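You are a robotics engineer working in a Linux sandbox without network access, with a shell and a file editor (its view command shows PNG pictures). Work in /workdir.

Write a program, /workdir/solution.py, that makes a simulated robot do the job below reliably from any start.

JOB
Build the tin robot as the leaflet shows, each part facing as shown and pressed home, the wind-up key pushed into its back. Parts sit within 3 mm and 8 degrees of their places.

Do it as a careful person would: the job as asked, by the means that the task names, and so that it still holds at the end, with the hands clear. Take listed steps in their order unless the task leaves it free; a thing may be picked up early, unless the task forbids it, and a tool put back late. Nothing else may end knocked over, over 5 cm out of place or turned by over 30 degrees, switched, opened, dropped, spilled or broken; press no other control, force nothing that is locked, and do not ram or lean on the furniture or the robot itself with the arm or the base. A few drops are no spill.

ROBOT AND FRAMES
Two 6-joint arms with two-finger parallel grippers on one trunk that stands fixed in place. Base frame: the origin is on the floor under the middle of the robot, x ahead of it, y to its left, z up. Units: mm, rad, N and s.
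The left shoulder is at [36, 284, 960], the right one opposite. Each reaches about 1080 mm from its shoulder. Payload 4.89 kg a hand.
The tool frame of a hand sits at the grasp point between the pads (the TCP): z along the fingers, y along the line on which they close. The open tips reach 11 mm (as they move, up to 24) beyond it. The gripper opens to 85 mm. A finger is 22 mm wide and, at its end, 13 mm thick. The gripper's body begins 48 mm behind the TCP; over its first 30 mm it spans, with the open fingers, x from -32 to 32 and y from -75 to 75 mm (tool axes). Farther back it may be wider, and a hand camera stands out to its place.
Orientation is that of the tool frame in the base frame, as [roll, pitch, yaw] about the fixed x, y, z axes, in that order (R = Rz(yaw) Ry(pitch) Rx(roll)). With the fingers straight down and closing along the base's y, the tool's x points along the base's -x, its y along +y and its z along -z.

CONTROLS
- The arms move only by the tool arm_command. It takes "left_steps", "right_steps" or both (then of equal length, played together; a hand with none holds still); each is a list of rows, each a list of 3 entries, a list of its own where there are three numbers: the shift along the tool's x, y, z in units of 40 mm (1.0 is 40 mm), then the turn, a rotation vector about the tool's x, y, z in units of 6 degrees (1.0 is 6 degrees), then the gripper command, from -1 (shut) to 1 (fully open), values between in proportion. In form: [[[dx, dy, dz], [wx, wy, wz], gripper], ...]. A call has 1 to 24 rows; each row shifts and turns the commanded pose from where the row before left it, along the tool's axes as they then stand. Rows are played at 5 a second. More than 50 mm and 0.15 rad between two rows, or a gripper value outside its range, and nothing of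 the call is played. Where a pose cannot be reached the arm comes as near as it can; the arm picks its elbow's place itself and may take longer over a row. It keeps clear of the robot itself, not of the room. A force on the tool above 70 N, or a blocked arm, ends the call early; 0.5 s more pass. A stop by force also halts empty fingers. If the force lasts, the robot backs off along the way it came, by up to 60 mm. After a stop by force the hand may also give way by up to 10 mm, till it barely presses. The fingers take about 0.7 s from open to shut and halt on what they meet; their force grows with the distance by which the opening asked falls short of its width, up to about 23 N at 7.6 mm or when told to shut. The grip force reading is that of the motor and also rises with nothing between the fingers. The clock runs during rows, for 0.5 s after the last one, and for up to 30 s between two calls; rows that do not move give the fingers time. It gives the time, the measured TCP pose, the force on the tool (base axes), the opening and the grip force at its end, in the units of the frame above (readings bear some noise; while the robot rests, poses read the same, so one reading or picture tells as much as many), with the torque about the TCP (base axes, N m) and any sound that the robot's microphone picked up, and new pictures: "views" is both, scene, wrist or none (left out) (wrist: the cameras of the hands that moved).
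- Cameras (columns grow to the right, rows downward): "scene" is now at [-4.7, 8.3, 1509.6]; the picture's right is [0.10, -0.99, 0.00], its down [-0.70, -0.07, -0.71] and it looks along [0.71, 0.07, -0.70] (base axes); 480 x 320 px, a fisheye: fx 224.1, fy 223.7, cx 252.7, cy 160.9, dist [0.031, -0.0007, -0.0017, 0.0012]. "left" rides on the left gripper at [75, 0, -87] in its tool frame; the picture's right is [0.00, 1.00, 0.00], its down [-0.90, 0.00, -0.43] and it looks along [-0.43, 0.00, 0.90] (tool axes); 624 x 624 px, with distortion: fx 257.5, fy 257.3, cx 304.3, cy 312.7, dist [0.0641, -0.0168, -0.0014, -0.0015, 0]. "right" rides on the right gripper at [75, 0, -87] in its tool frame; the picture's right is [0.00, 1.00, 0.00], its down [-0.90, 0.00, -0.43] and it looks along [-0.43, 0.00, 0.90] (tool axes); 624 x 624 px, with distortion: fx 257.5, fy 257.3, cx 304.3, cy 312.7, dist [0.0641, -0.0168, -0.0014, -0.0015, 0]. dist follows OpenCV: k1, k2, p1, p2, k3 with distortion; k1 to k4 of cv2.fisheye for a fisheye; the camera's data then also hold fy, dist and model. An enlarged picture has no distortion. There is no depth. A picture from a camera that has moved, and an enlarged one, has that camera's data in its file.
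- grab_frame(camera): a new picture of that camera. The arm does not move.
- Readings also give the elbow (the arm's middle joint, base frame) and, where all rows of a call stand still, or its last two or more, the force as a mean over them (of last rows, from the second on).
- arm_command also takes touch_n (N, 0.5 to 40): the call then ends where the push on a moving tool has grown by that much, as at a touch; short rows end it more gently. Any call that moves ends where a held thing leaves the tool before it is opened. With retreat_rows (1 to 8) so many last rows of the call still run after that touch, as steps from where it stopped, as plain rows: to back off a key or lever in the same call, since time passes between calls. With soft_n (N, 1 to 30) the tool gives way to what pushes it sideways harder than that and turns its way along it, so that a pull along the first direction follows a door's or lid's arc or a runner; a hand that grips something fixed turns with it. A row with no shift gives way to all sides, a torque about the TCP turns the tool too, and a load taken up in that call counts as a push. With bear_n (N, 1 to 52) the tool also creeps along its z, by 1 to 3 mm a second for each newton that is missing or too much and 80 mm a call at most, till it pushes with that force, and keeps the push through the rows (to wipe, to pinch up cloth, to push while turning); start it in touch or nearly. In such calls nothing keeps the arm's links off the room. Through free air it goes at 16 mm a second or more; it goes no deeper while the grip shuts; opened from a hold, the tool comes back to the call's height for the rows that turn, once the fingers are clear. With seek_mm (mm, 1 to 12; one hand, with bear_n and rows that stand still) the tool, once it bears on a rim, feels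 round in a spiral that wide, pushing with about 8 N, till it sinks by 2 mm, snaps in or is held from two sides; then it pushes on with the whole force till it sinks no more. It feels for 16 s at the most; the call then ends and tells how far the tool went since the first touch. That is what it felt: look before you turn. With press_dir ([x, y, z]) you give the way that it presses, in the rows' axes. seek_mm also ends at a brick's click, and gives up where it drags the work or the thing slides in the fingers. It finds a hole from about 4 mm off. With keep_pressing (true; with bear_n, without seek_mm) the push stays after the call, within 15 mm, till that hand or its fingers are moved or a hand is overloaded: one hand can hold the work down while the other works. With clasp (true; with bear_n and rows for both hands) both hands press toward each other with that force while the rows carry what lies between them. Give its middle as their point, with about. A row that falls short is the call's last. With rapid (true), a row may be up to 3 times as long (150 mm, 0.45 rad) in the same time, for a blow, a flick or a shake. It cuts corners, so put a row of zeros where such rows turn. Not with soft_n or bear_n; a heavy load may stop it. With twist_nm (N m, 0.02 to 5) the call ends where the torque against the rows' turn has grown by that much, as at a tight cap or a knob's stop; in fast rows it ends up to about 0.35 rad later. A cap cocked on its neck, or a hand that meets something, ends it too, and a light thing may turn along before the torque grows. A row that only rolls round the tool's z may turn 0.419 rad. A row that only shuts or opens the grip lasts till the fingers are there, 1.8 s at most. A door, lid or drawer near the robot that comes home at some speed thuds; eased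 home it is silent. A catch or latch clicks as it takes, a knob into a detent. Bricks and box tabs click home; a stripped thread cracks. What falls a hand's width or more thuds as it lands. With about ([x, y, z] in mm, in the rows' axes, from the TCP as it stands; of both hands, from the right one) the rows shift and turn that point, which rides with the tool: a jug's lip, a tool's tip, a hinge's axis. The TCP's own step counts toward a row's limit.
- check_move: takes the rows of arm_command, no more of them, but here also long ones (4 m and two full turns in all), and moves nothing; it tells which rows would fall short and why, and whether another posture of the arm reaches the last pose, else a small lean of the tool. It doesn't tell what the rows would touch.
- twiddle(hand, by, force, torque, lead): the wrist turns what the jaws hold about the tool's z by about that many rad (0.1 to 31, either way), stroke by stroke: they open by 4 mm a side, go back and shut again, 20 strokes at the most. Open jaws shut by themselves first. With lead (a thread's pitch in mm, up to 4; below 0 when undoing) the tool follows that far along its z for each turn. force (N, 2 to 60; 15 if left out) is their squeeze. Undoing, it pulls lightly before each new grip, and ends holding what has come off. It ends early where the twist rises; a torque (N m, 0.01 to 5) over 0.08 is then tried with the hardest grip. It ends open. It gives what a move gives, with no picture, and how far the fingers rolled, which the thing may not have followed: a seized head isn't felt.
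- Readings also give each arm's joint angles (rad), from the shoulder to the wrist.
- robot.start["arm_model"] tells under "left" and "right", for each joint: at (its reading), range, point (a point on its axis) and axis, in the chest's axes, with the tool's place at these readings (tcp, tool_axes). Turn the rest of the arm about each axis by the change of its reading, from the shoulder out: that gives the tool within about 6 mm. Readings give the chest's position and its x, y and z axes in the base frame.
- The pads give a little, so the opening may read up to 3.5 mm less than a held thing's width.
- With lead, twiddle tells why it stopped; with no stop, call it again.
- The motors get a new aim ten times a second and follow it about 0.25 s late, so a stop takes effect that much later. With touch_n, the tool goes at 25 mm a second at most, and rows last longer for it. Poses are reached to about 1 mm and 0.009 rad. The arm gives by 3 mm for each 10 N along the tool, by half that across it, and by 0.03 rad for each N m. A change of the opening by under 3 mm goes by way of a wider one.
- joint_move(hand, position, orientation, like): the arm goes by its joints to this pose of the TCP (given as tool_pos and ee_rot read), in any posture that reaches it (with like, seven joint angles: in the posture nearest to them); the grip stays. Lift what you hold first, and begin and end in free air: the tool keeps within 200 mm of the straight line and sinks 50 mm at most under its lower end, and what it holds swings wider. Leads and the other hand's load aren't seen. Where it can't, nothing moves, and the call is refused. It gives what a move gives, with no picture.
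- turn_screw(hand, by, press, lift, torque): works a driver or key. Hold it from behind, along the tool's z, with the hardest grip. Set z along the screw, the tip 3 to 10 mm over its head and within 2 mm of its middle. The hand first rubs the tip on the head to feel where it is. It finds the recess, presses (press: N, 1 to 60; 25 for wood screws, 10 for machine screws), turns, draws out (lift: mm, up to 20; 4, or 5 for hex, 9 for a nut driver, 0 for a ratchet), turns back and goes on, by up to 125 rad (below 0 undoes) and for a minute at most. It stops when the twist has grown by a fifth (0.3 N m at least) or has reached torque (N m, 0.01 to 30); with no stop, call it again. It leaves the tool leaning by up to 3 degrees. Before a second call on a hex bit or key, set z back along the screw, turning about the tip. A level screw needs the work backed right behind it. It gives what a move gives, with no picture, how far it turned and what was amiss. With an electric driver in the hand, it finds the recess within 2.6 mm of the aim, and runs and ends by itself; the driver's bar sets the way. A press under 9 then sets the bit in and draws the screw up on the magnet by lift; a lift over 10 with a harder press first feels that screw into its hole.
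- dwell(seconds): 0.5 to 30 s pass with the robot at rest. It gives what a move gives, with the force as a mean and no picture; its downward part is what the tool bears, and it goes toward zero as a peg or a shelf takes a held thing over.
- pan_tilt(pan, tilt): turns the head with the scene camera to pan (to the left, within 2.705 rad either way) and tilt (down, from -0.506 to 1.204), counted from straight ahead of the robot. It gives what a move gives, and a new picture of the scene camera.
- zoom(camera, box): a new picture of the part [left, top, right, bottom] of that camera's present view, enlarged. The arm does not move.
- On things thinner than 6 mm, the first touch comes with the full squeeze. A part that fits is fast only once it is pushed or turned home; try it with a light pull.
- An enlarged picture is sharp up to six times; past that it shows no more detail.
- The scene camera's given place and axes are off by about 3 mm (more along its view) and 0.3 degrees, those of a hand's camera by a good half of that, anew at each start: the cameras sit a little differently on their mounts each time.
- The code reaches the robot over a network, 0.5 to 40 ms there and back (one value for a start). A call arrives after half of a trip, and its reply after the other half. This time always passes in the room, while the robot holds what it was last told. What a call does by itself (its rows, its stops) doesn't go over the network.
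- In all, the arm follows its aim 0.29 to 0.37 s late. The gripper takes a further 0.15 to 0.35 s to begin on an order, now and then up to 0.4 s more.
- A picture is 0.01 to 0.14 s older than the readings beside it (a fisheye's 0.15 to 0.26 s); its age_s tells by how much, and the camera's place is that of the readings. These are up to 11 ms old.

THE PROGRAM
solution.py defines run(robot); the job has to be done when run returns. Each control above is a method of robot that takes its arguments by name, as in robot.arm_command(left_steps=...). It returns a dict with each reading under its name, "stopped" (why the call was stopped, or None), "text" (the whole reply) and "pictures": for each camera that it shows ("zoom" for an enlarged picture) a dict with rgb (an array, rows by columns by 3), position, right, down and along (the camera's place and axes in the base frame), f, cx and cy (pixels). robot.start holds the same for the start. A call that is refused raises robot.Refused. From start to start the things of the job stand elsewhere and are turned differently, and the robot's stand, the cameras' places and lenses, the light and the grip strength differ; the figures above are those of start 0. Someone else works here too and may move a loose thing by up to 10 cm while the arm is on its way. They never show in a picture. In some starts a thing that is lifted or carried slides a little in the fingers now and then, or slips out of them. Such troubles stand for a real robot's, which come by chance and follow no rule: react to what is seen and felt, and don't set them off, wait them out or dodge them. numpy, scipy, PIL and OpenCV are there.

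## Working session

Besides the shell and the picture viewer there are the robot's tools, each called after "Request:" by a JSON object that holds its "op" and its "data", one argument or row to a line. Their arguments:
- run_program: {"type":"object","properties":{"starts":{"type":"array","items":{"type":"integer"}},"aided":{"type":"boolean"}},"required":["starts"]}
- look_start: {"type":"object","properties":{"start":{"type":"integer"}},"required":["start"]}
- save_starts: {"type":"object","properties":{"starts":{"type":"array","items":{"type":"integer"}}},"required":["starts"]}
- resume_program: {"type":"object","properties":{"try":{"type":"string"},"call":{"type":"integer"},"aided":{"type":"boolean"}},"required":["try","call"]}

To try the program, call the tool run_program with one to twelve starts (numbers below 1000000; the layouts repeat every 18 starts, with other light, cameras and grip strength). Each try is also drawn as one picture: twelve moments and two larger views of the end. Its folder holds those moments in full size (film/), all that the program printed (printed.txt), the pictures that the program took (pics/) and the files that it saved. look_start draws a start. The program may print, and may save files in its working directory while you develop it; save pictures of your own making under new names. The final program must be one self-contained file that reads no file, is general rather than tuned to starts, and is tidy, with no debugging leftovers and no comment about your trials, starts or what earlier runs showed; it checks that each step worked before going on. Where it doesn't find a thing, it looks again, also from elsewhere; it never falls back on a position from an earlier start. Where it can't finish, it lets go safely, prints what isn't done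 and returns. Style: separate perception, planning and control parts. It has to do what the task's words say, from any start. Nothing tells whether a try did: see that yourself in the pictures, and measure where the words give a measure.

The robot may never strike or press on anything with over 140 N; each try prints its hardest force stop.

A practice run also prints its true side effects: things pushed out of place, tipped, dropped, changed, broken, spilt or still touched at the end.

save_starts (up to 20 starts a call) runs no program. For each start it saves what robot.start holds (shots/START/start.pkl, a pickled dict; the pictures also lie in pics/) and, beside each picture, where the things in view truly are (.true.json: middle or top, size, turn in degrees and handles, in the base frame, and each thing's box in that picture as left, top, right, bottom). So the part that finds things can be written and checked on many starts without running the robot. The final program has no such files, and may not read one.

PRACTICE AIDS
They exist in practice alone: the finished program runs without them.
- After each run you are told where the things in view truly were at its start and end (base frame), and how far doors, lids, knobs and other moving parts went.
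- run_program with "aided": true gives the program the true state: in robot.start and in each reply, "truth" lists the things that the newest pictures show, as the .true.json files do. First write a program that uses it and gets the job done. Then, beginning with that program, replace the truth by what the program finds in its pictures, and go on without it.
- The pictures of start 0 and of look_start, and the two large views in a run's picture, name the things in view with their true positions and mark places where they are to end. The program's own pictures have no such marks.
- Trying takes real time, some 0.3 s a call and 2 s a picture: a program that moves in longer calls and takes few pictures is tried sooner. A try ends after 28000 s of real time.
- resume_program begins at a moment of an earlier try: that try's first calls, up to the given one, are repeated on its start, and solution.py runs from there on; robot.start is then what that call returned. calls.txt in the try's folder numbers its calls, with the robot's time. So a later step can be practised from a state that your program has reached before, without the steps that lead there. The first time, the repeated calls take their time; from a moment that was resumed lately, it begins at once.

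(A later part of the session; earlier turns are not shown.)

```bash
cd /workdir; cat src/g_job.py
```

```text
# ---------------------------------------------------------------------- job

TILES = ((675, 410), (950, 410), (950, 140), (675, 140))
CAMERA_SLACK = (2.0, 2.0, 3.0, 0.006, 0.006, 0.006, 0.003)
CAMERA_DRIFT = (0.3, 0.3, 0.3, 0.002, 0.002, 0.002, 1e-4)
TOY_SLACK = (2, 2, 0.2, 2e-3, 2e-3, 0.04)
HELD_SLACK = (0.7, 0.5, 0.8, 0.008, 0.015, 0.015)
SLID_SLACK = (3, 0.5, 4, 0.01, 0.12, 0.02)
SEATED_SLACK = (0.4, 0.4, 0.4, 0.03, 0.03, 0.04)
PART_SEEN, TOY_SEEN, PART_KNOWN = 0.3, 0.24, 0.17
SIDE_YAWS = ((2.3, 1.9, 1.5), (0.8, 1.2, 0.3), (-0.8, -1.2, -0.3), (-2.3, -1.9, -1.5))
HOVER = 14.0
PATIENCE = 8


def overlook(point):
    """A tool pose from which the camera sees the table far around a point."""
    eye = (viewpoint(np.asarray(point, float), 0, np.radians(70), 400) @ CAMERA_IN_TOOL)[:3, 3]
    tool = tool_at((0, 0, 0), 0, np.radians(20))
    return shift(*eye - apply(tool, CAMERA_IN_TOOL[:3, 3])) @ tool


def around(point, radius):
    """A test of whether points lie within a distance of this one, seen from above."""
    return lambda points: norm((points - point)[..., :2], axis=-1) < radius


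class Traveller:
    """Gets the hands about, clear of the things and of each other."""

    def __init__(self, robot):
        self.body = Body(robot)
        self.hands = self.body.hands
        self.world = None

    def obstacles(self):
        return Boxes.join([self.world.obstacles(), OVER_PARTS])

    def route(self, hand, start, goal):
        bulk = hand.other.bulk
        obstacles = Boxes.join([self.obstacles(), bulk])
        pace, lanes = (25, list(self.world.lanes(start, goal, hand.load))) if hand.load else (45, [])
        for margin in (16, 10) if (clearance(hand.name, goal, hand.carried, bulk) or 0) > 8 else ():
            if path := find_route(hand.name, start, goal, hand.carried, obstacles, margin, pace, lanes):
                return path
        return None

    def travel(self, hand, goal, lift=False):
        """Go to a pose above the loose parts, if asked after rising straight up; returns whether there was a way."""
        rise = between(hand.tool, LIFT @ hand.tool, 25) if lift else []
        path = self.route(hand, rise[-1] if lift else hand.tool, goal)
        if path and hand.play(rise + rise[-1:] + path + [goal] * 2):
            raise Trouble(f'the {hand.name} hand was stopped on its way')
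        return bool(path)

    def go(self, hand, goal, lift=False):
        """Travel, with the other hand making way if need be."""
        if not (self.travel(hand, goal, lift) or self.park(hand.other) and self.travel(hand, goal, lift)):
            raise Trouble(f'the {hand.name} hand has no free way')

    def park(self, hand):
        goal = tool_at((560, hand.sign * 520, 1020))
        return np.abs(goal - hand.tool)[:3, 3].max() < 20 or self.travel(hand, goal)

    def can_stand(self, hand, tool):
        """Whether an empty hand has room to open at a pose, the other hand aside."""
        boxes = Boxes.join([hand.carried, hand_boxes(OPEN)])
        return strain(hand.name, tool) is not None and clearance(hand.name, tool, boxes, self.obstacles()) > 20

    def headroom(self, hand, tool):
        """How far above a pose the hand is clear of the toy and of whatever may stand on the table."""
        obstacles = Boxes.join([boxes_of(self.world.toy), OVER_PARTS])
        return next((z for z in range(0, 240, 4) if hand.carried.at(shift(z=z) @ tool).gap(obstacles) > 13.5), 0)

    def take_stand(self, hands, target, angles, distance, blockers):
        """Stand one of the hands where it sees a point, from the first of the angles (yaw, elevation) that serves."""
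        ring, options = lathe([(12, 4)], target, sides=8), []
        for rank, ((yaw, elevation), hand) in enumerate(itertools.product(angles, hands)):
            pose = viewpoint(target, yaw, elevation, distance)
            if self.can_stand(hand, pose):
                eye = (pose @ CAMERA_IN_TOOL)[:3, 3]
                hidden = sum(t.shape.hides(apply(inv(t.pose), ring), apply(inv(t.pose), eye)).sum() for t in blockers)
                options.append((rank / len(hands) + 2 * hidden, hand, pose))
        for _, hand, pose in sorted(options, key=lambda option: option[0]):
            if np.abs(pose - hand.tool)[:3, 3].max() < 15 or self.travel(hand, pose) or \
                    len(hands) > 1 and self.park(hand.other) and self.travel(hand, pose):
                hand.fingers(OPEN)
                return hand
        return None

    def nearest_first(self, point):
        return sorted(self.hands.values(), key=lambda hand: -hand.sign * point[1])


class Observer(Traveller):
    """Takes pictures from fitting places and keeps the world up to date with them."""

    surveyed = False

    def wide_views(self):
        """Pictures of the whole table, taken with both hands."""
        if self.world:
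            for hand in self.hands.values():
                self.go(hand, overlook((TILES[0][0], hand.sign * TILES[0][1], TABLE_Z)))
                hand.fingers(OPEN)
        views = []
        for x, y in TILES:
            points = {name: (x, hand.sign * y, TABLE_Z) for name, hand in self.hands.items()}
            self.body.together({name: overlook(point) for name, point in points.items()})
            views += [self.hands[name].look(point, 205) for name, point in points.items()]
        return views

    def close_view(self, thing, yaws, radius):
        """A list with a close picture of a loose part, taken toward one of the yaws; empty if no hand gets there."""
        angles = itertools.product(yaws, (0.7, 0.95))
        hand = self.take_stand(self.nearest_first(thing.middle), thing.middle, angles, 220, self.world.others(thing))
        return [hand.look(thing.middle, radius)] if hand else []

    def look_around(self):
        """Find everything anew; what is missing is sought from other sides as well."""
        views = self.wide_views()
        if not self.surveyed:
            self.survey(views)
        self.update(views)
        for contest in (False, True, False):
            self.search(views, contest)
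        for (x, y), side in itertools.product(TILES[::-1], SIDES):
            point, aside = np.array([x, side * y, TABLE_Z]), np.random.default_rng().choice(SIDES)
            angles = itertools.product((aside, -aside, aside / 2), (1.0, 0.8))
            if self.world.missing and (hand := self.take_stand(self.nearest_first(point), point, angles, 400, ())):
                self.search([hand.look(point, 190)])

    def survey(self, views):
        """Find the parts, correct both cameras on them, and tell fronts from backs."""
        self.world = world = World(Room(views))
        world.loose += find_parts(views, PARTS, world.room.holds)
        self.calibrate(views)
        self.calibrate(views + [view for hand in self.hands.values() for view in self.circle(hand)])
        for thing in world.loose:
            self.tell_front(thing)
        self.surveyed = True

    def calibrate(self, views):
        fit([on_its_rest(thing, 5, 0.1) for thing in self.world.loose], views, camera_slack=CAMERA_SLACK, reach=4.0, gap=2.0)
        for view in views:
            self.hands[view.camera].error = view.error

    def circle(self, hand):
        """Close pictures of one large part from several sides, or of another if that one is gone."""
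        def stands(thing):
            poses = [viewpoint(thing.middle, yaw, elevation, distance) for yaw, elevation, distance in
                     ((np.pi / 2, 0.95, 190), (0, 0.7, 200), (-np.pi / 2, 0.95, 190), (np.pi, 1.15, 250))]
            return sorted((pose for pose in poses if self.can_stand(hand, pose)), key=lambda p: solve_arm(hand.name, p)[0][5])

        views, large = [], [thing for thing in self.world.loose if thing.kind not in ROUND]
        large.sort(key=lambda thing: -len(stands(thing)) - thing.shape.radius / 50 - hand.sign * thing.middle[1] / 400)
        for target in large[:3]:
            for pose in stands(target):
                self.go(hand, pose)
                view = hand.look(target.middle, 100)
                if polish(Thing(target.kind, target.pose), [view], self.world.others(target)) < 0.45:
                    break
                views.append(view)
            else:
                break
        return views

    def tell_front(self, thing):
        """Look squarely at the front or back of a part that is nearly alike on both."""
        if thing.kind not in BADGES or not thing.upright:
            return
        others, ways = self.world.others(thing), (thing, turned_round(thing))
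        for asides in ((0.2, -0.2), (0.7, -0.7), (1.1, -1.1)):
            yaws = [yaw_of(thing.pose) - side * np.pi / 2 + aside for aside in asides for side in SIDES]
            for view in self.close_view(thing, yaws, 2 * thing.shape.radius):
                for way in ways:
                    polish(way, [view], others)
                lead = badge_evidence(ways[0], view, others) - badge_evidence(ways[1], view, others)
                if abs(lead) > 0.15:
                    thing.pose = ways[int(lead < 0)].pose
                    return

    def update(self, views):
        """Measure the toy again, and forget the loose parts that are no longer in their places."""
        def tried(stand):
            toy = Group(toy_at(stand, len(world.toy)), (6, 6, 0.01, 1e-4, 1e-4, 0.1))
            seek(toy, views, world.loose)
            fit([toy], views, world.loose, reach=0.9, gap=2.0)
            return toy.share, toy.things

        world = self.world
        world.hunches.clear()
        if len(world.toy) == 1:
            world.loose.append(world.toy.pop())
        if world.toy:
            fits = [tried(on_table(*world.stand[:2, 3], yaw_of(world.stand)))]
            if fits[0][0] < PART_SEEN:
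                seeds = [p for view in views for p in proposals(view, ['feet'], around(world.stand[:3, 3], 160))]
                seeds.sort(key=lambda seed: -seed[0])
                fits += [tried(feet.pose @ turn(z=flip)) for _, feet in seeds[:5] for flip in (0, np.pi)]
            world.toy = max(fits, key=lambda found: found[0])[1]
        world.loose = [thing for thing in world.loose if polish(thing, views, world.others(thing)) > 0.55]

    def search(self, views, contest=False):
        """Look for the missing parts, if asked also where loose ones are believed to be, and at each find from all round."""
        world = self.world
        known = world.toy + world.hunches + ([] if contest else world.loose)
        for find in find_parts(views, world.missing.elements(), world.room.holds, known, toppled=True):
            world.loose = [thing for thing in world.loose if not overlaps(find, [thing])]
            close = [view for yaws in SIDE_YAWS for view in self.close_view(find, yaws, max(75, 2 * find.shape.radius))]
            thing, sureness = identify(close, sorted(world.missing), around(find.middle, 55), world.things)
            if sureness > PART_KNOWN:
                world.loose.append(thing)
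                self.tell_front(thing)
            else:
                world.hunches.append(find)

    def sight(self, hand, thing):
        """Measure a part on the table from close by; one that is not there is forgotten."""
        view, group = hand.look(thing.middle, thing.shape.radius + 18), on_its_rest(thing, 2.0, 0.05)
        seek(group, [view], self.world.things, 600)
        fit([group], [view], self.world.things, reach=0.5)
        if group.share < PART_SEEN:
            self.world.loose.remove(thing)
            raise Trouble(f'the {thing.kind} is not where it should be')

    def watch(self, hand, step):
        """Stand a free hand where its camera sees a step's seat from the side."""
        seat = (self.world.stand @ withdrawn(step, step.depth))[:3, 3]
        azimuths = (100, 85, 70) if step.kind == 'key' else (45, 60, 30, 75)
        angles = np.radians(list(itertools.product(azimuths, (20, 32)))) * (-hand.sign, 1)
        self.take_stand([hand], seat, angles, 290, self.world.loose)

    def toy_group(self, step):
        """The toy, set level about a step's seat, as a group that may have slid, most of all along a sideways push."""
        world, seat = self.world, step.seat[:3, 3]
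        stand = on_table(*apply(world.stand, seat)[:2], yaw_of(world.stand)) @ shift(-seat[0], -seat[1])
        world.toy = toy_at(stand, len(world.toy))
        return Group(world.toy, np.add(TOY_SLACK, (0, 2 * step.side[1], 0, 0, 0, 0)), stand)

    def line_up(self, hand, step):
        """Measure the toy and a hand's load with both cameras."""
        load, toy = hand.load, self.toy_group(step)
        load.pose = hand.tool @ hand.hold
        point = ((self.world.stand @ withdrawn(step, step.depth - 10))[:3, 3] + load.middle) / 2
        views = [each.look(point, max(60, norm(load.middle - point) + load.shape.radius + 8)) for each in (hand, hand.other)]
        blockers, part = self.world.things + [load], Group([load], HELD_SLACK, hand.tool)
        seek(toy, views, blockers, 600)
        seek(part, views, blockers, 600)
        fit([toy, part], views, blockers, CAMERA_DRIFT, reach=0.9)
        slid = Group([Thing(load.kind, load.pose)], SLID_SLACK, hand.tool @ shift(z=fingertip(hand.width) - 8))
        seek(slid, views, self.world.things)
        fit([slid], views, self.world.things, reach=0.9)
        if slid.share > part.share + 0.05:
            part, load.pose = slid, slid.things[0].pose
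        if toy.share < TOY_SEEN or part.share < PART_SEEN:
            raise Trouble(f'the toy or the held {load.kind} is not as expected')
        hand.hold = inv(hand.tool) @ load.pose

    def shortfalls(self, views, indices):
        """How far these parts of the toy are short of their seats; None for one that is not seen."""
        world, toy, results = self.world, self.toy_group(STEPS[indices[0]]), []
        seek(toy, views, world.things, 600)
        fit([toy], views, world.things, reach=0.9, gap=1.5)
        for step, thing in ((STEPS[k], world.toy[k]) for k in indices):
            copy = Thing(thing.kind, world.stand @ withdrawn(step, 1.5))
            slack = np.add(SEATED_SLACK, (*np.multiply(step.side, 3), 0, 0, 0))
            part = Group([copy], slack, shift(*copy.middle) @ turn(z=yaw_of(world.stand)))
            seek(part, views, world.others(thing), 900)
            fit([part], views, world.others(thing), reach=0.9)
            way = (copy.middle - thing.middle) @ world.stand[:3, :3]
            results.append(way @ step.side if part.share >= PART_SEEN else None)
        return results

    def inspect(self, watcher):
        """How far the toy's newest part is short of its seat, or None; in doubt the other hand looks as well."""
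        index, views = len(self.world.toy) - 1, []
        for hand in (watcher, watcher.other):
            self.watch(hand, STEPS[index])
            thing = self.world.toy[index]
            views.append(hand.look(thing.middle, max(60, thing.shape.radius + 20)))
            short, = self.shortfalls(views, [index])
            if short is not None and short < 1.5:
                break
        return short


class Handler(Observer):
    """Takes parts from the table and sets them down."""

    def take(self, thing, grasp):
        hand = self.hands[grasp.hand]
        thing.pose, hand.asked = grasp.pose, grasp.opening
        self.go(hand, LIFT @ thing.pose @ grasp.grip)
        self.sight(hand, thing)
        tool = thing.pose @ grasp.grip
        if hand.glide((shift(z=LIFT[2, 3] - 8) @ tool, 12), (tool, 5), touch_n=6):
            raise Trouble(f'something is in the way of the {thing.kind}')
        hand.settle(tool, 0.8)
        self.world.loose.remove(thing)
        for width in (grasp.width - 10, 0) if grasp.width > 30 else (0,):
            hand.fingers(width)
            if not -3.5 < hand.width - grasp.width < 2.5:
                hand.fingers(grasp.opening)
                raise Trouble(f'the fingers did not find the {thing.kind}')
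        missed = (inv(hand.tool) @ tool)[:3, 3]
        hand.load, hand.grasp, hand.hold = thing, grasp, shift(missed[0], 0, missed[2]) @ inv(grasp.grip)
        return hand

    def put_down(self, hand, pose, lift=True):
        """Lower the load to a pose on the table and let go; returns False if something else is there."""
        thing, tool = hand.load, pose @ inv(hand.hold)
        self.go(hand, LIFT @ tool, lift)
        legs = ((LIFT[2, 3] - 8, 12), (8, 5), (-30, 2))
        hand.glide(*((shift(z=z) @ tool, pace) for z, pace in legs), touch_n=3)
        if hand.tool[2, 3] > tool[2, 3] + 14:
            hand.glide((LIFT @ tool, 20))
            return False
        thing.pose, hand.load = shift(*(hand.tool - tool)[:2, 3]) @ pose, None
        hand.fingers(hand.grasp.opening)
        hand.rise(LIFT[2, 3])
        if thing.resting:
            self.world.loose.append(thing)
            self.sight(hand, thing)
        else:
            self.look_around()
        return True

    def move(self, thing, grasp, pose):
        toppled = not thing.upright
        if not self.put_down(self.take(thing, grasp), pose):
            raise Trouble(f'something stands where the {thing.kind} was to go')
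        if toppled and thing in self.world.loose:
            self.tell_front(thing)

    def nudge(self, thing):
        """Push a part that cannot be taken, or made out, a little aside, and look how it lies then."""
        plan = self.world.plan_nudge(thing)
        if not plan:
            raise Trouble(f'there is no way to get at the {thing.kind}')
        name, start, end = plan
        hand = self.hands[name]
        hand.fingers(0)
        self.go(hand, LIFT @ start)
        if not hand.glide((shift(z=LIFT[2, 3] - 8) @ start, 12), (start, 5), touch_n=4):
            hand.glide((end, 5), touch_n=8)
        hand.rise(LIFT[2, 3])
        self.world.loose = [other for other in self.world.loose if other is not thing]
        self.look_around()

    def set_free(self, hand):
        """Get a hand that met trouble up into free air, and empty."""
        if height := self.headroom(hand, hand.tool):
            hand.rise(height)
        if hand.load:
            hand.load.pose, blocked = hand.tool @ hand.hold, []
            spots = self.world.free_spots(hand.load, laid(hand.load.kind, hand.grasp.pose))
            for pose in itertools.chain.from_iterable(spots):
                if all(norm((pose - other)[:2, 3]) > 90 for other in blocked) and \
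                        access(hand.name, pose @ inv(hand.hold), hand.grasp.opening, self.world.obstacles()) > 6:
                    if self.put_down(hand, pose, lift=False):
                        break
                    blocked.append(pose)

    def clear_site(self):
        for thing in self.world.in_the_way():
            if plan := self.world.plan_betterment(thing):
                self.move(*plan)


class Builder(Handler):
    """Carries out the steps in their order, checking each."""

    def __init__(self, robot):
        super().__init__(robot)
        self.doubts = set()

    def loose(self, kind):
        """The loose parts of a kind, upright ones first; with none, something that may be one is nudged."""
        for hunch in [hunch for hunch in self.world.hunches if hunch.kind == kind][:1]:
            if not any(thing.kind == kind for thing in self.world.loose):
                self.nudge(hunch)
        parts = [thing for thing in self.world.loose if thing.kind == kind]
        if not parts:
            raise Trouble(f'the {kind} is not to be seen')
        return sorted(parts, key=lambda thing: not thing.upright)

    def make_handier(self, thing):
        if plan := self.world.plan_betterment(thing):
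            self.move(*plan)
        else:
            self.nudge(thing)

    def lay_foundation(self):
        """Stand the foot unit on the site, facing the robot."""
        world = self.world
        for _ in range(5):
            feet, = self.loose('feet')
            off = inv(world.site) @ feet.pose
            if norm(off[:3, 3]) < 10 and norm(rotvec(off)) < 0.1:
                world.loose.remove(feet)
                world.toy.append(feet)
                return
            askew = [world.site @ turn(z=yaw) for yaw in YAWS[1:]]
            if plan := world.plan_move(feet, np.eye(4), [[world.site], askew]):
                self.move(feet, *plan)
            else:
                self.make_handier(feet)
        raise Trouble('the foot unit cannot be brought to the site')

    def fetch(self, step):
        """Take a part for a step, first standing it up or moving it to a better place if need be."""
        for _ in range(5):
            parts = self.loose(step.kind)
            options = [(cost, thing, grasp) for thing in parts for cost, grasp in self.world.fitting_grasps(thing, step)]
            if options:
                _, thing, grasp = min(options, key=lambda option: option[0])
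                self.watch(self.hands[grasp.hand].other, step)
                return self.take(thing, grasp)
            self.make_handier(parts[0])
        raise Trouble(f'the {step.kind} cannot be gripped for fitting')

    def aim(self, hand, step, distance):
        """The tool pose that holds the load so far short of its seat; a panel keeps off the chest till it is low."""
        off = shift(y=-4) if step.kind == 'panel' and distance > step.depth + 8 else np.eye(4)
        return self.world.stand @ off @ withdrawn(step, distance) @ inv(hand.hold)

    def short(self, hand, step):
        """How far a hand's load is short of its seat."""
        return (inv(self.world.stand) @ hand.tool @ hand.hold - step.seat)[:3, 3] @ step.side

    def present(self, hand, step):
        """Bring the load to just before its seat."""
        hover = self.aim(hand, step, step.depth + HOVER)
        height = self.headroom(hand, hover) if step.side[2] else 0
        self.go(hand, shift(z=height) @ hover, lift=True)
        if height:
            hand.glide((shift(z=height - 4) @ hover, 12), (hover, 5), touch_n=4)
        self.watch(hand.other, step)

    def lower_in(self, hand, step):
        """Ease the load down into its seat, nudging it past a rim; returns whether it is well in."""
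        enough = min(step.depth - 3, 9) if step.catch else 4
        for _ in range(3):
            stages = ((step.depth - 3, 1.5), (2.5, 4), (-0.7, 1.5))
            hand.glide(*((self.aim(hand, step, distance), pace) for distance, pace in stages
                         if distance < self.short(hand, step) - 0.5), touch_n=3)
            before = self.short(hand, step)
            if before > enough:
                hand.bear(6)
            if not enough < self.short(hand, step) < before - 2:
                break
        return self.short(hand, step) <= enough

    def slide_in(self, hand, step):
        """Push the load in from the side, looking after each stage, as the toy may slide; returns whether it is home."""
        for distance in (step.depth / 2, -1, -1):
            hand.glide((self.aim(hand, step, distance), 2), touch_n=3)
            self.line_up(hand, step)
            if not 1.2 < self.short(hand, step) < step.depth - 14:
                break
        return self.short(hand, step) < 2.2

    def insert(self, hand, step):
        """Line the load up and put it in, or else draw it back; returns whether it is in."""
        done = False
        try:
            self.line_up(hand, step)
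            hand.settle(self.aim(hand, step, step.depth + 3))
            done = self.lower_in(hand, step) if step.side[2] else self.slide_in(hand, step)
        finally:
            way = step.depth + HOVER - self.short(hand, step)
            if not done and hand.load and way > 2:
                hand.glide((shift(*self.world.stand[:3, :3] @ step.side * way) @ hand.tool, 6))
        return done

    def fit_part(self, step):
        """Fetch a part, put it in and press it home; returns the hand, now empty."""
        hand = self.fetch(step)
        self.present(hand, step)
        self.body.sounds.clear()
        if not any(self.insert(hand, step) for _ in range(3)):
            raise Trouble(f'the {step.kind} does not go in')
        for force in (7, 12, 15):
            if force <= step.catch and 'snap' not in self.body.sounds:
                hand.bear(force)
        hand.load = None
        self.world.toy = toy_at(self.world.stand, len(self.world.toy) + 1)
        hand.fingers(hand.grasp.width + 12)
        hand.rise(50)
        return hand

    def push(self, step, force):
        """Press a part of the toy down with the fingertips; returns the hand."""
        grip = GRIPS[step.kind]
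        width = grip.width - 14 if grip.width > 20 else 0
        top = self.world.stand @ step.seat @ shift(grip.x, grip.y, SHAPES[step.kind].high[2] + fingertip(width))
        options = [(hand, top @ across(grip.axis, flip)) for hand in self.hands.values() for flip in (0, np.pi)]
        hand, tool = min(options, key=lambda option: strain(option[0].name, option[1]) or np.inf)
        hand.asked = width
        height = max(self.headroom(hand, tool), 28)
        self.go(hand, shift(z=height) @ tool)
        hand.glide((shift(z=height - 4) @ tool, 12), (shift(z=10) @ tool, 4), (shift(z=-12) @ tool, 2), touch_n=3)
        hand.bear(force)
        hand.glide((shift(z=height) @ tool, 12))
        return hand

    def secure(self, hand, step):
        """See that the toy's newest part is home, pushing it if need be; returns whether it is, or None if it is not seen."""
        forces = [0.7 * step.catch, step.catch] if step.catch else [6] * step.side[2]
        while (short := self.inspect(hand.other)) is not None:
            home = short < 2 and ('snap' in self.body.sounds or not step.catch)
            if home or not forces:
                return home
            hand = self.push(step, forces.pop(0))
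        return None

    def do_step(self):
        world, index = self.world, len(self.world.toy)
        step, home = STEPS[index], None
        if step.kind in world.missing:
            # A part that slipped may have fallen into its seat.
            world.toy = toy_at(world.stand, index + 1)
            home = self.secure(self.nearest_first((world.stand @ step.seat)[:3, 3])[0], step)
            del world.toy[index + (home is not None):]
        if home is None:
            home = self.secure(self.fit_part(step), step)
        if home is None:
            del world.toy[index:]
            self.look_around()
            if step.kind not in world.missing or len(world.toy) < index:
                raise Trouble(f'the {step.kind} did not stay in its seat')
            world.toy = toy_at(world.stand, index + 1)
        if not home:
            self.doubts.add(index)
        if 'pop' in self.body.sounds:
            for central in [s for s in STEPS[:index + 1] if s.catch and s.seat[0, 3] == 0][-1:]:
                self.push(central, 20)

    def review(self):
        """Look at the finished toy from both sides, and note what stands out of its seat."""
        middle, views = apply(self.world.stand, (0, 0, 120)), []
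        for hand, azimuths in zip(self.hands.values(), ((-40, -55), (95, 80))):
            if self.take_stand([hand], middle, np.radians(list(itertools.product(azimuths, (20, 32)))), 340, ()):
                views.append(hand.look(middle, 135))
        indices = [k for k in range(1, len(STEPS)) if PARTS[k] not in ('motor', 'collar')]
        self.doubts.update(k for k, short in zip(indices, self.shortfalls(views, indices)) if short and short > 3)

    def work(self, mistrust):
        """Build on from whatever state things are in; with mistrust, the next part is made out anew."""
        if self.world:
            for hand in self.hands.values():
                self.set_free(hand)
            if mistrust:
                self.world.loose = [thing for thing in self.world.loose if thing.kind not in PARTS[self.built:][:1]]
        self.look_around()
        if self.world.site is None:
            self.world.choose_site()
        self.clear_site()
        if not self.world.toy:
            self.lay_foundation()
        while len(self.world.toy) < len(STEPS):
            self.do_step()
        self.review()

    @property
    def built(self):
        return len(self.world.toy) if self.world else 0

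    def build(self):
        """Work till the toy is done, or till trouble has come too often at one step; then withdraw and report."""
        troubles = collections.Counter()
        try:
            while troubles[self.built] < PATIENCE:
                try:
                    self.work(mistrust=troubles[self.built] > 1)
                    break
                except Trouble as trouble:
                    print(f'Trouble: {trouble}.')
                    troubles[self.built] += 1
        finally:
            for action, hand in itertools.product((self.set_free, self.park), self.hands.values() if self.world else ()):
                with contextlib.suppress(Trouble):
                    action(hand)
            print(f'Not fitted: {", ".join(PARTS[self.built:]) or "nothing"}.')
            print(f'Fitted, but not known to be home: {", ".join(PARTS[k] for k in sorted(self.doubts)) or "nothing"}.')


def run(robot):
    Builder(robot).build()
```

```bash
cd /workdir; cat src/e_grasp.py src/f_control.py
```

```text
# The grip for fitting a part: its closing axis, the width there, the height of the fingertips, and its place.
Grip = collections.namedtuple('Grip', 'axis width height x y', defaults=(0.0, 0.0))
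GRIPS = {
    'feet': Grip('x', 52, 60, 0, 6.2), 'lamp': Grip('x', 17.9, 2), 'leg': Grip('y', 30, 30),
    'hip': Grip('y', 57, 2.5, 0, -1.6), 'motor': Grip('y', 27.8, 22), 'chest': Grip('y', 50, 42),
    'panel': Grip('x', 40.2, 25.5, 0, -14.6), 'key': Grip('x', 38.8, 1.5, 0, 25), 'yoke': Grip('y', 10.4, 31.7),
    'arm': Grip('y', 27.8, 17), 'collar': Grip('y', 28.1, 1.5), 'head': Grip('y', 39.6, 14),
    'beacon': Grip('y', 19.8, 2), 'aerial': Grip('y', 12, 2, 4, 0),
}

# A step: the part's seat in the frame of the feet, how deep it goes in, the most force (N) to use
# on its catch (none if it has no catch), and the side from which it comes.
Step = collections.namedtuple('Step', 'kind seat depth catch side', defaults=(0, (0, 0, 1)))
STEPS = [
    Step('feet', np.eye(4), 0),
    *(Step('lamp', shift(s * 22, -25, 15.9), 7, 26) for s in SIDES),
    *(Step('leg', shift(s * 22, 6.2, 15.9), 66) for s in SIDES),
    Step('hip', shift(0, 6.2, 70), 12, 26),
    Step('motor', shift(0, 6.2, 86.2), 8),
    Step('chest', shift(0, 6.2, 86), 8, 26),
    Step('panel', shift(0, -19.7, 98.3), 23.2),
    Step('key', shift(0, 31.7, 109), 34.5, 0, (0, 1, 0)),
    Step('yoke', shift(0, 6.2, 125.7), 22.3, 26),
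    *(Step('arm', shift(s * 52.4, 6.2, 130.7), 10, 12) for s in SIDES),
    Step('collar', shift(0, 6.2, 155.7), 20.6),
    Step('head', shift(0, 6.2, 164.7), 11.6, 26),
    Step('beacon', shift(0, 6.2, 200.7), 7, 26),
    *(Step('aerial', shift(s * 18.6, 6.2, 200.7) @ turn(z=np.pi * (s < 0)), 7, 20) for s in SIDES),
]
PARTS = [step.kind for step in STEPS]
YAWS = np.arange(8) * np.pi / 4
LIFT = shift(z=82)
OVER_PARTS = TABLE_BOX.at(shift(z=66))

# A grasp: pose is the part's pose, turned by its symmetry, and grip the tool's pose in that frame.
Grasp = collections.namedtuple('Grasp', 'hand pose grip width opening')


@functools.lru_cache(maxsize=None)
def hand_boxes(width):
    return Boxes.of(hand_blocks(width))


def across(axis, flip, angle=0.0):
    """The tool's orientation when it closes along one of a part's axes, swung about that axis from straight above."""
    return turn(**{axis: angle}) @ turn(x=np.pi / 2 * (axis == 'z')) @ tool_at((0, 0, 0), flip + np.pi / 2 * (axis == 'x'))


def fitting_grips(kind):
    """The grip for fitting, either way round: its cost, the tool's pose in the part's frame, and the width."""
    grip = GRIPS[kind]
    place = shift(grip.x, grip.y, grip.height + fingertip(grip.width))
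    return [(0.0, place @ across(grip.axis, flip), grip.width) for flip in (0.0, np.pi)]


@functools.lru_cache(maxsize=None)
def pinches(kind, axis, angle, flip):
    """Where pads from one direction hold a part squarely: their frame, and each pinch's cost, fingertip place and width."""
    shape, span = SHAPES[kind], 100
    frame = shift(*shape.centre) @ across(axis, flip, angle)
    cloud = apply(inv(frame), shape.cloud)
    sides = np.full((2, 2 * span, 2 * span), -99.0)
    for side, sign in zip(sides, SIDES):
        np.maximum.at(side, tuple(cloud[:, ::2].round().astype(int).T + span), sign * cloud[:, 1])
    low, high = maximum_filter(sides, (1, 27, 41))
    thickness = maximum_filter(sides, (1, 3, 3)).sum(0)
    held, well_held = (maximum_filter(thickness, pad) > low + high - 0.3 for pad in ((17, 31), (7, 25)))
    x, tip = np.mgrid[-span:span, 18 - span:18 + span]
    nearest = np.where(sides[0] > -99, tip - 18, span).min(1)
    clear = tip < np.minimum(minimum_filter1d(nearest, 45) + 38, nearest.min() + 56)[:, None]
    cost = np.abs(x) / 10 + np.abs(tip - 8) / 20 + 3 * ~well_held + np.abs(high - low) / 20
    good = held & clear & (low + high > 9) & (low + high < 76)
    return frame, cost[good], np.stack([x, (high - low) / 2, tip], -1)[good], (low + high)[good]


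def carrying_grips(kind, start, end):
    """Grips that take a part from one pose on the table and leave it at another, or within 2.5 mm above it."""
    count = 24 if start[2, :3] @ end[2, :3] > 0.9 else 48
    for axis, k, flip in itertools.product('xz' if kind in ROUND else 'xyz', range(count), (0.0, np.pi)):
        angle = 2 * np.pi * k / count
        way = across(axis, flip, angle)
        if all((pose @ way)[2, 2] < -0.48 and abs((pose @ way)[2, 1]) < 0.18 for pose in (start, end)):
            frame, cost, tips, widths = pinches(kind, axis, angle, flip)
            for tool, least in ((start @ frame, 1.6), (end @ frame, -2.5)):
                lowest = apply(tool, tips)[:, 2] - TABLE_Z - 11 * abs(tool[2, 0]) - (widths / 2 + 16) * abs(tool[2, 1])
                tilt = np.arccos(min(-tool[2, 2], 1))
                cost = cost + tilt * (1 + 2 * tilt) + np.where(lowest > least, 0.5 * (2 - lowest).clip(0), np.inf)
            for _ in range(2):
                if np.isfinite(cost).any():
                    best = cost.argmin()
                    grip = frame @ shift(*tips[best] - (0, 0, fingertip(widths[best])))
                    if all(practicable(pose @ grip, widths[best] + 12) for pose in (start, end)):
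                        yield 1 + cost[best], grip, widths[best]
                    cost = np.where(norm(tips - tips[best], axis=1) < 14, np.inf, cost)


def rightings(thing):
    """Rests nearer to upright that one grip can bring a part to; failing those, poses from which it tips that way."""
    def gains(poses):
        poses = sorted((p for p in poses if p[2, 2] > min(thing.pose[2, 2] + 0.45, 0.99)), key=lambda p: -p[2, 2])
        return [pose for pose in poses if any(carrying_grips(thing.kind, thing.pose, on_table(0, 0) @ pose))]

    angles = np.radians([105, -105, 90, -90, 75, -75])
    tipped = [thing.pose @ turn(**{axis: angle}) for axis in 'xy' for angle in angles]
    return gains(rests(thing.kind)) or gains(laid(thing.kind, pose) for pose in tipped)[:2]


def strain(hand, tool):
    """How awkward a pose is for the arm; None near the end of its reach or of the wrist's travel."""
    solved = solve_arm(hand, tool)
    if not solved or solved[0][2] < 0.36 or abs(solved[0][5]) > 2.85:
        return None
    return abs(solved[0][5]) + 0.5 / solved[0][2]


def access(hand, tool, opening, obstacles):
    """The clearance of an open hand that comes straight down to this pose; below zero where it cannot."""
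    boxes = hand_boxes(round(opening))
    poses = [shift(z=s * LIFT[2, 3]) @ tool for s in (0, 0.5, 1)]
    if strain(hand, poses[0]) is None or strain(hand, poses[-1]) is None or \
            Boxes.join([Boxes.of(hand_blocks(opening)[:4]).at(tool), solve_arm(hand, tool)[1]]).gap(TABLE_BOX) < 12:
        return -1.0
    return min(clearance(hand, pose, boxes, obstacles, 15.0) or -1.0 for pose in poses)


def practicable(tool, opening):
    """Whether an arm can hold the tool at this height and lean at all, given a handy spot and yaw."""
    poses = (shift(740, 300) @ turn(z=yaw) @ shift(*-tool[:2, 3]) @ tool for yaw in YAWS)
    return any(access('left', pose, opening, Boxes.of([])) > 0 for pose in poses)


def grasps(thing, grips, obstacles):
    """Ways to take a part with these grips, and their costs."""
    spins = 12 if thing.spins else 2 if thing.kind == 'motor' and thing.upright else 1
    for (cost, grip, width), hand, spin in itertools.product(grips, HANDS, range(spins)):
        pose = thing.pose @ turn(z=2 * np.pi * spin / spins)
        for play in (10, 6, 4):
            opening = min(width + 2 * play, OPEN)
            room = access(hand, pose @ grip, opening, obstacles)
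            if room > 0.4 * play:
                yield cost + strain(hand, pose @ grip) + 20 / room + (10 - play) / 2, Grasp(hand, pose, grip, width, opening)
            if room > 0.4 * play or room <= -1 and strain(hand, pose @ grip) is None:
                break


def withdrawn(step, distance):
    """A part's pose in the frame of the feet, so far short of its seat."""
    return shift(*np.multiply(step.side, distance)) @ step.seat


def toy_at(feet, count):
    """The toy of so many parts with its feet at this pose."""
    return [Thing(step.kind, feet @ step.seat) for step in STEPS[:count]]


class World:
    """What the robot believes: the room, the loose parts, the toy as far as it is built, and unproven finds."""

    def __init__(self, room):
        self.room, self.site = room, None
        self.loose, self.toy, self.hunches = [], [], []

    @property
    def things(self):
        return self.loose + self.toy

    @property
    def missing(self):
        return collections.Counter(PARTS) - collections.Counter(thing.kind for thing in self.things)

    @property
    def stand(self):
        """The pose of the toy's feet, or where they are to be."""
        return self.toy[0].pose if self.toy else self.site

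    def others(self, thing):
        return [other for other in self.things if other is not thing]

    def obstacles(self, but=None, toy=None):
        things = [thing for thing in self.loose if thing is not but] + (self.toy if toy is None else toy)
        return Boxes.join([boxes_of(things), self.room.boxes])

    def fitting_grasps(self, thing, step, toy=None):
        """Grasps, with their costs, by which a part can be taken from where it is and seated."""
        for cost, grasp in grasps(thing, fitting_grips(thing.kind) if thing.upright else (), self.obstacles(thing.origin, toy)):
            stages = (step.seat, shift(z=50 * step.side[1]) @ withdrawn(step, step.depth + 16))
            strains = [strain(grasp.hand, self.stand @ stage @ grasp.grip) for stage in stages]
            if None not in strains:
                yield cost + strains[0], grasp

    def ready(self, thing):
        """Whether a part can be fitted from where it is once its turn has come."""
        count = max(k for k, kind in enumerate(PARTS) if kind == thing.kind)
        return any(self.fitting_grasps(thing, STEPS[count], toy_at(self.stand, count)))

    def choose_site(self):
        """The place for the toy, facing the robot, that has fewest parts in its way."""
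        def cost(site):
            distances = np.array([norm((thing.middle - site[:3, 3])[:2]) - thing.shape.radius / 2
                                  for thing in self.loose if thing.kind != 'feet'])
            return ramp(-distances, -125, -75).sum() + abs(site[1, 3]) / 70 + max(self.room.front + 130 - site[0, 3], 0) / 30

        self.site = min((on_table(x, y, -np.pi / 2) for x in range(660, 731, 10) for y in range(-60, 61, 15)), key=cost)

    def in_the_way(self):
        """Loose parts that lie on the site, or so near it that the growing toy would shut them in."""
        yard = Boxes.of([((-68, 68), (-62, 58), (0, 60))]).at(self.stand)
        return [thing for thing in self.loose if thing.kind != 'feet' and (
            boxes_of([thing]).gap(yard) < 0 or norm((thing.middle - self.stand[:3, 3])[:2]) < 170 and not self.ready(thing))]

    def free_spots(self, thing, rest):
        """For spots of open table, the handiest first: poses there from which a part can be fitted or righted."""
        def useful(placed):
            return self.ready(placed) if placed.upright else not placed.resting or any(grasps(placed, righting, others))

        others, lying = self.obstacles(thing), Thing(thing.kind, on_table(0, 0) @ rest)
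        righting = [grip for better in (() if lying.upright else rightings(lying))
                    for grip in carrying_grips(thing.kind, lying.pose, on_table(0, 0) @ better)]
        spots = np.array([(x, y, TABLE_Z) for x in range(620, 900, 30) for y in range(-480, 481, 30)], float)
        spots = spots[self.room.holds(spots, thing.shape.radius + 35) & (norm(spots - self.stand[:3, 3], axis=1) > 175)]
        cost = norm(spots - thing.middle, axis=1) + 2 * np.abs(spots[:, 0] - self.room.front - 170)
        for spot in spots[np.argsort(cost)] if righting or lying.upright or not lying.resting else ():
            placed = [Thing(thing.kind, on_table(*spot[:2], yaw) @ shift(*-lying.middle[:2]) @ rest, thing) for yaw in YAWS]
            poses = [t.pose for t in placed if boxes_of([t]).gap(others, 80) > (34 if lying.resting else 60) and useful(t)]
            if poses:
                yield poses

    def plan_move(self, thing, rest, spots):
        """A grasp, and a pose in this rest among the spots to which it can bring a part; or None."""
        obstacles = self.obstacles(thing)
        grips = list(carrying_grips(thing.kind, thing.pose, on_table(0, 0) @ rest))
        grips += fitting_grips(thing.kind) if thing.upright else []
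        options = sorted(grasps(thing, grips, obstacles), key=lambda option: option[0])[:40]
        for poses in itertools.islice(spots, 25 if options else 0):
            plans = [(cost + awkward + norm(rotvec(pose @ inv(grasp.pose))) / 2, grasp, pose)
                     for pose, (cost, grasp) in itertools.product(poses, options)
                     if (awkward := strain(grasp.hand, pose @ grasp.grip)) is not None]
            for _, grasp, pose in sorted(plans, key=lambda plan: plan[0]):
                if access(grasp.hand, pose @ grasp.grip, grasp.opening, obstacles) > 6:
                    return grasp, pose
        return None

    def plan_betterment(self, thing):
        """A move that stands a part up where it can be fitted from, else one toward that, else of a neighbour."""
        neighbours = sorted(self.loose, key=lambda other: norm(other.middle - thing.middle))
        for part in (other for other in neighbours if norm(other.middle - thing.middle) < 130):
            for rest in [np.eye(4)] if part.upright else rightings(part) + [laid(part.kind, part.pose)]:
                spots = (poses for poses in self.free_spots(part, rest)
                         if part is thing or norm((poses[0][:3, 3] - thing.middle)[:2]) > 170)
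                if plan := self.plan_move(part, rest, spots):
                    return part, *plan
        return None

    def plan_nudge(self, thing):
        """A hand, and the poses between which its shut fingers push a part toward open table; or None."""
        others, skin = self.obstacles(thing), apply(thing.pose, thing.shape.skin)
        centre, random, options = apply(thing.pose, thing.shape.centre), np.random.default_rng(), []
        centre[2] = max(centre[2] - 6, TABLE_Z + 3)
        for heading in np.arange(16) * np.pi / 8 + random.random():
            lane = shift(*centre) @ turn(z=heading) @ shift(y=random.uniform(-0.25, 0.25) * thing.shape.radius)
            local, pushed = apply(inv(lane), skin), Thing(thing.kind, shift(*35 * lane[:3, 0]) @ thing.pose)
            struck = local[(np.abs(local[:, 1]) < 9) & (local[:, 2] > 0), 0]
            if not len(struck) or not self.room.holds(pushed.middle, thing.shape.radius + 20):
                continue
            tips = apply(lane, [(local[:, 0].min() - 26, 0, 0), (struck.min() + 12, 0, 0)])
            for hand, yaw, tilt in itertools.product(HANDS, YAWS, (0, 0.35, 0.7)):
                start, end = (tool_at(tip, yaw, tilt) @ shift(z=-fingertip(0)) for tip in tips + (0, 0, 11 * np.sin(tilt)))
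                if access(hand, start, 0, Boxes.join([others, boxes_of([thing])])) > 5 and access(hand, end, 0, others) > 3:
                    cost = strain(hand, end) + 3 * tilt - boxes_of([pushed]).gap(others) / 8 + 2 * lane[0, 0]
                    options.append((cost, hand, start, end))
        return min(options, key=lambda option: option[0])[1:] if options else None

    def lanes(self, start, end, load):
        """Lists of stops that keep a load low and over open table till it is near the end, the clearest first."""
        def stop(point, height):
            return shift(*point - last, height - end[2, 3]) @ end

        first, last = start[:2, 3], end[:2, 3]
        bends = (first + last) / 2 + 45.0 * np.array(list(itertools.product(range(-4, 5), repeat=2)))
        shares, cost = np.linspace(0, 1, 15)[:, None, None], 0
        for origin in (first, last):
            track = origin + shares * (bends - origin)
            risk = 2.0 * ~self.room.holds(np.insert(track, 2, TABLE_Z, axis=2), 50)
            for thing in self.things[:len(self.loose) + 1]:
                risk += ramp(thing.shape.radius + load.shape.radius - norm(track - thing.middle[:2], axis=2), -20, 15)
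            cost = cost + (1 + 6 * risk.mean(0)) * norm(bends - origin, axis=1)
        for bend, distance in itertools.product(bends[np.argsort(cost)[:6]], (110, 170)):
            foot = last + (bend - last) * min(distance / (norm(bend - last) + 1), 1)
            yield [stop(bend, start[2, 3]), stop(foot, start[2, 3]), stop(foot, max(start[2, 3], end[2, 3]))]


# ------------------------------------------------------------------ control

class Trouble(Exception):
    """A step did not go as planned."""


class Hand:
    """One arm with its gripper and camera. Its load, if any, has the pose hold in the tool frame."""

    def __init__(self, body, name):
        self.body, self.name, self.sign = body, name, 1 if name == 'left' else -1
        self.lens = body.robot.start['pictures'][name]
        self.error, self.offset, self.looks = np.zeros(7), np.zeros(3), 0
        self.asked = OPEN
        self.load = self.hold = self.grasp = None

    def reading(self, name):
        return self.body.state[f'{self.name}_{name}']

    @property
    def other(self):
        return self.body.hands[HANDS[self.name == HANDS[0]]]

    @property
    def tool(self):
        """The tool's pose as read, brought in line with the camera's."""
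        pose = shift(*self.offset + self.reading('tool_pos'))
        pose[:3, :3] = Rotation.from_euler('xyz', self.reading('ee_rot')).as_matrix()
        return pose

    @property
    def width(self):
        return self.reading('grip_width')

    @property
    def carried(self):
        """Boxes round the hand and its load, in the tool frame."""
        if self.load:
            return Boxes.join([hand_boxes(round(self.width)), PART_BOXES[self.load.kind].at(self.hold)])
        return Boxes.join([hand_boxes(round(self.width)), hand_boxes(round(self.asked))])

    @property
    def bulk(self):
        """Ample boxes round the forearm, the hand and its load."""
        solved = solve_arm(self.name, self.tool)
        boxes = Boxes.join([self.carried.at(self.tool), *(solved[1:] if solved else ())])
        return Boxes(boxes.centres, boxes.axes, boxes.halves + 14)

    def check_load(self):
        """Notice a load that has left the fingers, or that hangs in them by a thinner place."""
        load = self.load
        if load and self.width < self.grasp.width - 5:
            top = apply(self.hold, load.shape.points)[:, 2].min()
            self.hold = shift(z=max(fingertip(self.width) - 3 - top, 0)) @ self.hold
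            self.load, self.grasp = load if self.width > 1.5 else None, self.grasp._replace(width=self.width)
            raise Trouble(f'the {load.kind} slipped')

    def rows(self, path):
        rows, before = [], self.tool
        for pose in path:
            step = inv(before) @ pose
            rows.append([(step[:3, 3] / 40).tolist(), (rotvec(step) / np.radians(6)).tolist(), 2 * self.asked / OPEN - 1])
            before = pose
        return rows

    def play(self, path, **options):
        """Follow a path; returns why the arm stopped early, or None."""
        while path:
            stopped = self.body.command({self.name: self.rows(path[:24])}, **options)
            if stopped:
                return stopped
            path = path[24:] and between(self.tool, path[24]) + path[25:]
        return None

    def glide(self, *legs, **options):
        """Go straight along legs, each a pose and the mm a row; a compliant call lands more exactly than a plain one."""
        path = [self.tool]
        for pose, step in legs:
            path += between(path[-1], pose, step)
        return self.play(path[1:], soft_n=30, **options)

    def rise(self, height):
        self.glide((shift(z=height) @ self.tool, 20))

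    def settle(self, target, within=0.45):
        for _ in range(3):
            off = inv(target) @ self.tool
            if norm(off[:2, 3]) < within and abs(off[2, 3]) < 2 * within and norm(rotvec(off)) < 0.01:
                break
            self.glide((target, 12))

    def fingers(self, width):
        self.asked = float(np.clip(width, 0, OPEN))
        if abs(self.width - self.asked) > 1:
            self.play([self.tool] * 2)

    def bear(self, force, rows=5, **options):
        """Press along the tool's z."""
        self.play([self.tool] * rows, bear_n=force, **options)

    def look(self, point, radius):
        """An enlarged picture of the ball around a point."""
        local = apply(inv(self.tool @ CAMERA_IN_TOOL), point)
        flat = local[:2] / max(local[2], 20)
        k1, k2 = self.lens['dist'][:2]
        spread = min(flat @ flat, 2.0)
        bent = flat * (1 + k1 * spread + k2 * spread ** 2)
        size = len(self.lens['rgb'])
        half = int(np.clip(radius / max(local[2], 20) * self.lens['f'] * np.sqrt(1 + spread), size / 12, size / 2 - 1))
        u, v = np.clip(bent * self.lens['f'] + (self.lens['cx'], self.lens['cy']), half, size - half).astype(int).tolist()
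        reply = self.body.call('zoom', camera=self.name, box=[u - half, v - half, u + half, v + half])
        self.looks += 1
        self.offset = self.offset + (reply['pictures']['zoom']['position'] - (self.tool @ CAMERA_IN_TOOL)[:3, 3]) / self.looks
        hands = [(hand.name, hand.tool, hand.width) for hand in self.body.hands.values()]
        return View(reply['pictures']['zoom'], self.name, self.error, hands)


class Body:
    """The robot with its latest readings and the sounds that it has heard."""

    def __init__(self, robot):
        self.robot, self.state, self.sounds = robot, robot.start, set()
        self.hands = {name: Hand(self, name) for name in HANDS}

    def call(self, control, **arguments):
        try:
            reply = getattr(self.robot, control)(**arguments)
        except self.robot.Refused as refusal:
            raise Trouble(f'a call was refused: {refusal}') from refusal
        self.sounds.update(re.findall(r'\w+', ' '.join(re.findall(r'heard:(.*)', reply['text']))))
        return reply

    def command(self, rows, **options):
        """Play rows for one or both hands; returns why the arms stopped early, or None."""
        self.state = self.call('arm_command', **{name + '_steps': r for name, r in rows.items()}, **options)
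        for hand in self.hands.values():
            hand.check_load()
        return self.state['stopped']

    def together(self, goals):
        """Move both hands straight to their goals through open air."""
        paths = {name: between(self.hands[name].tool, goal) for name, goal in goals.items()}
        count = max(map(len, paths.values())) + 2
        for first in range(0, count, 24):
            rows = {name: self.hands[name].rows((path + path[-1:] * count)[first:min(first + 24, count)])
                    for name, path in paths.items()}
            if self.command(rows):
                raise Trouble('an arm was stopped in open air')
```

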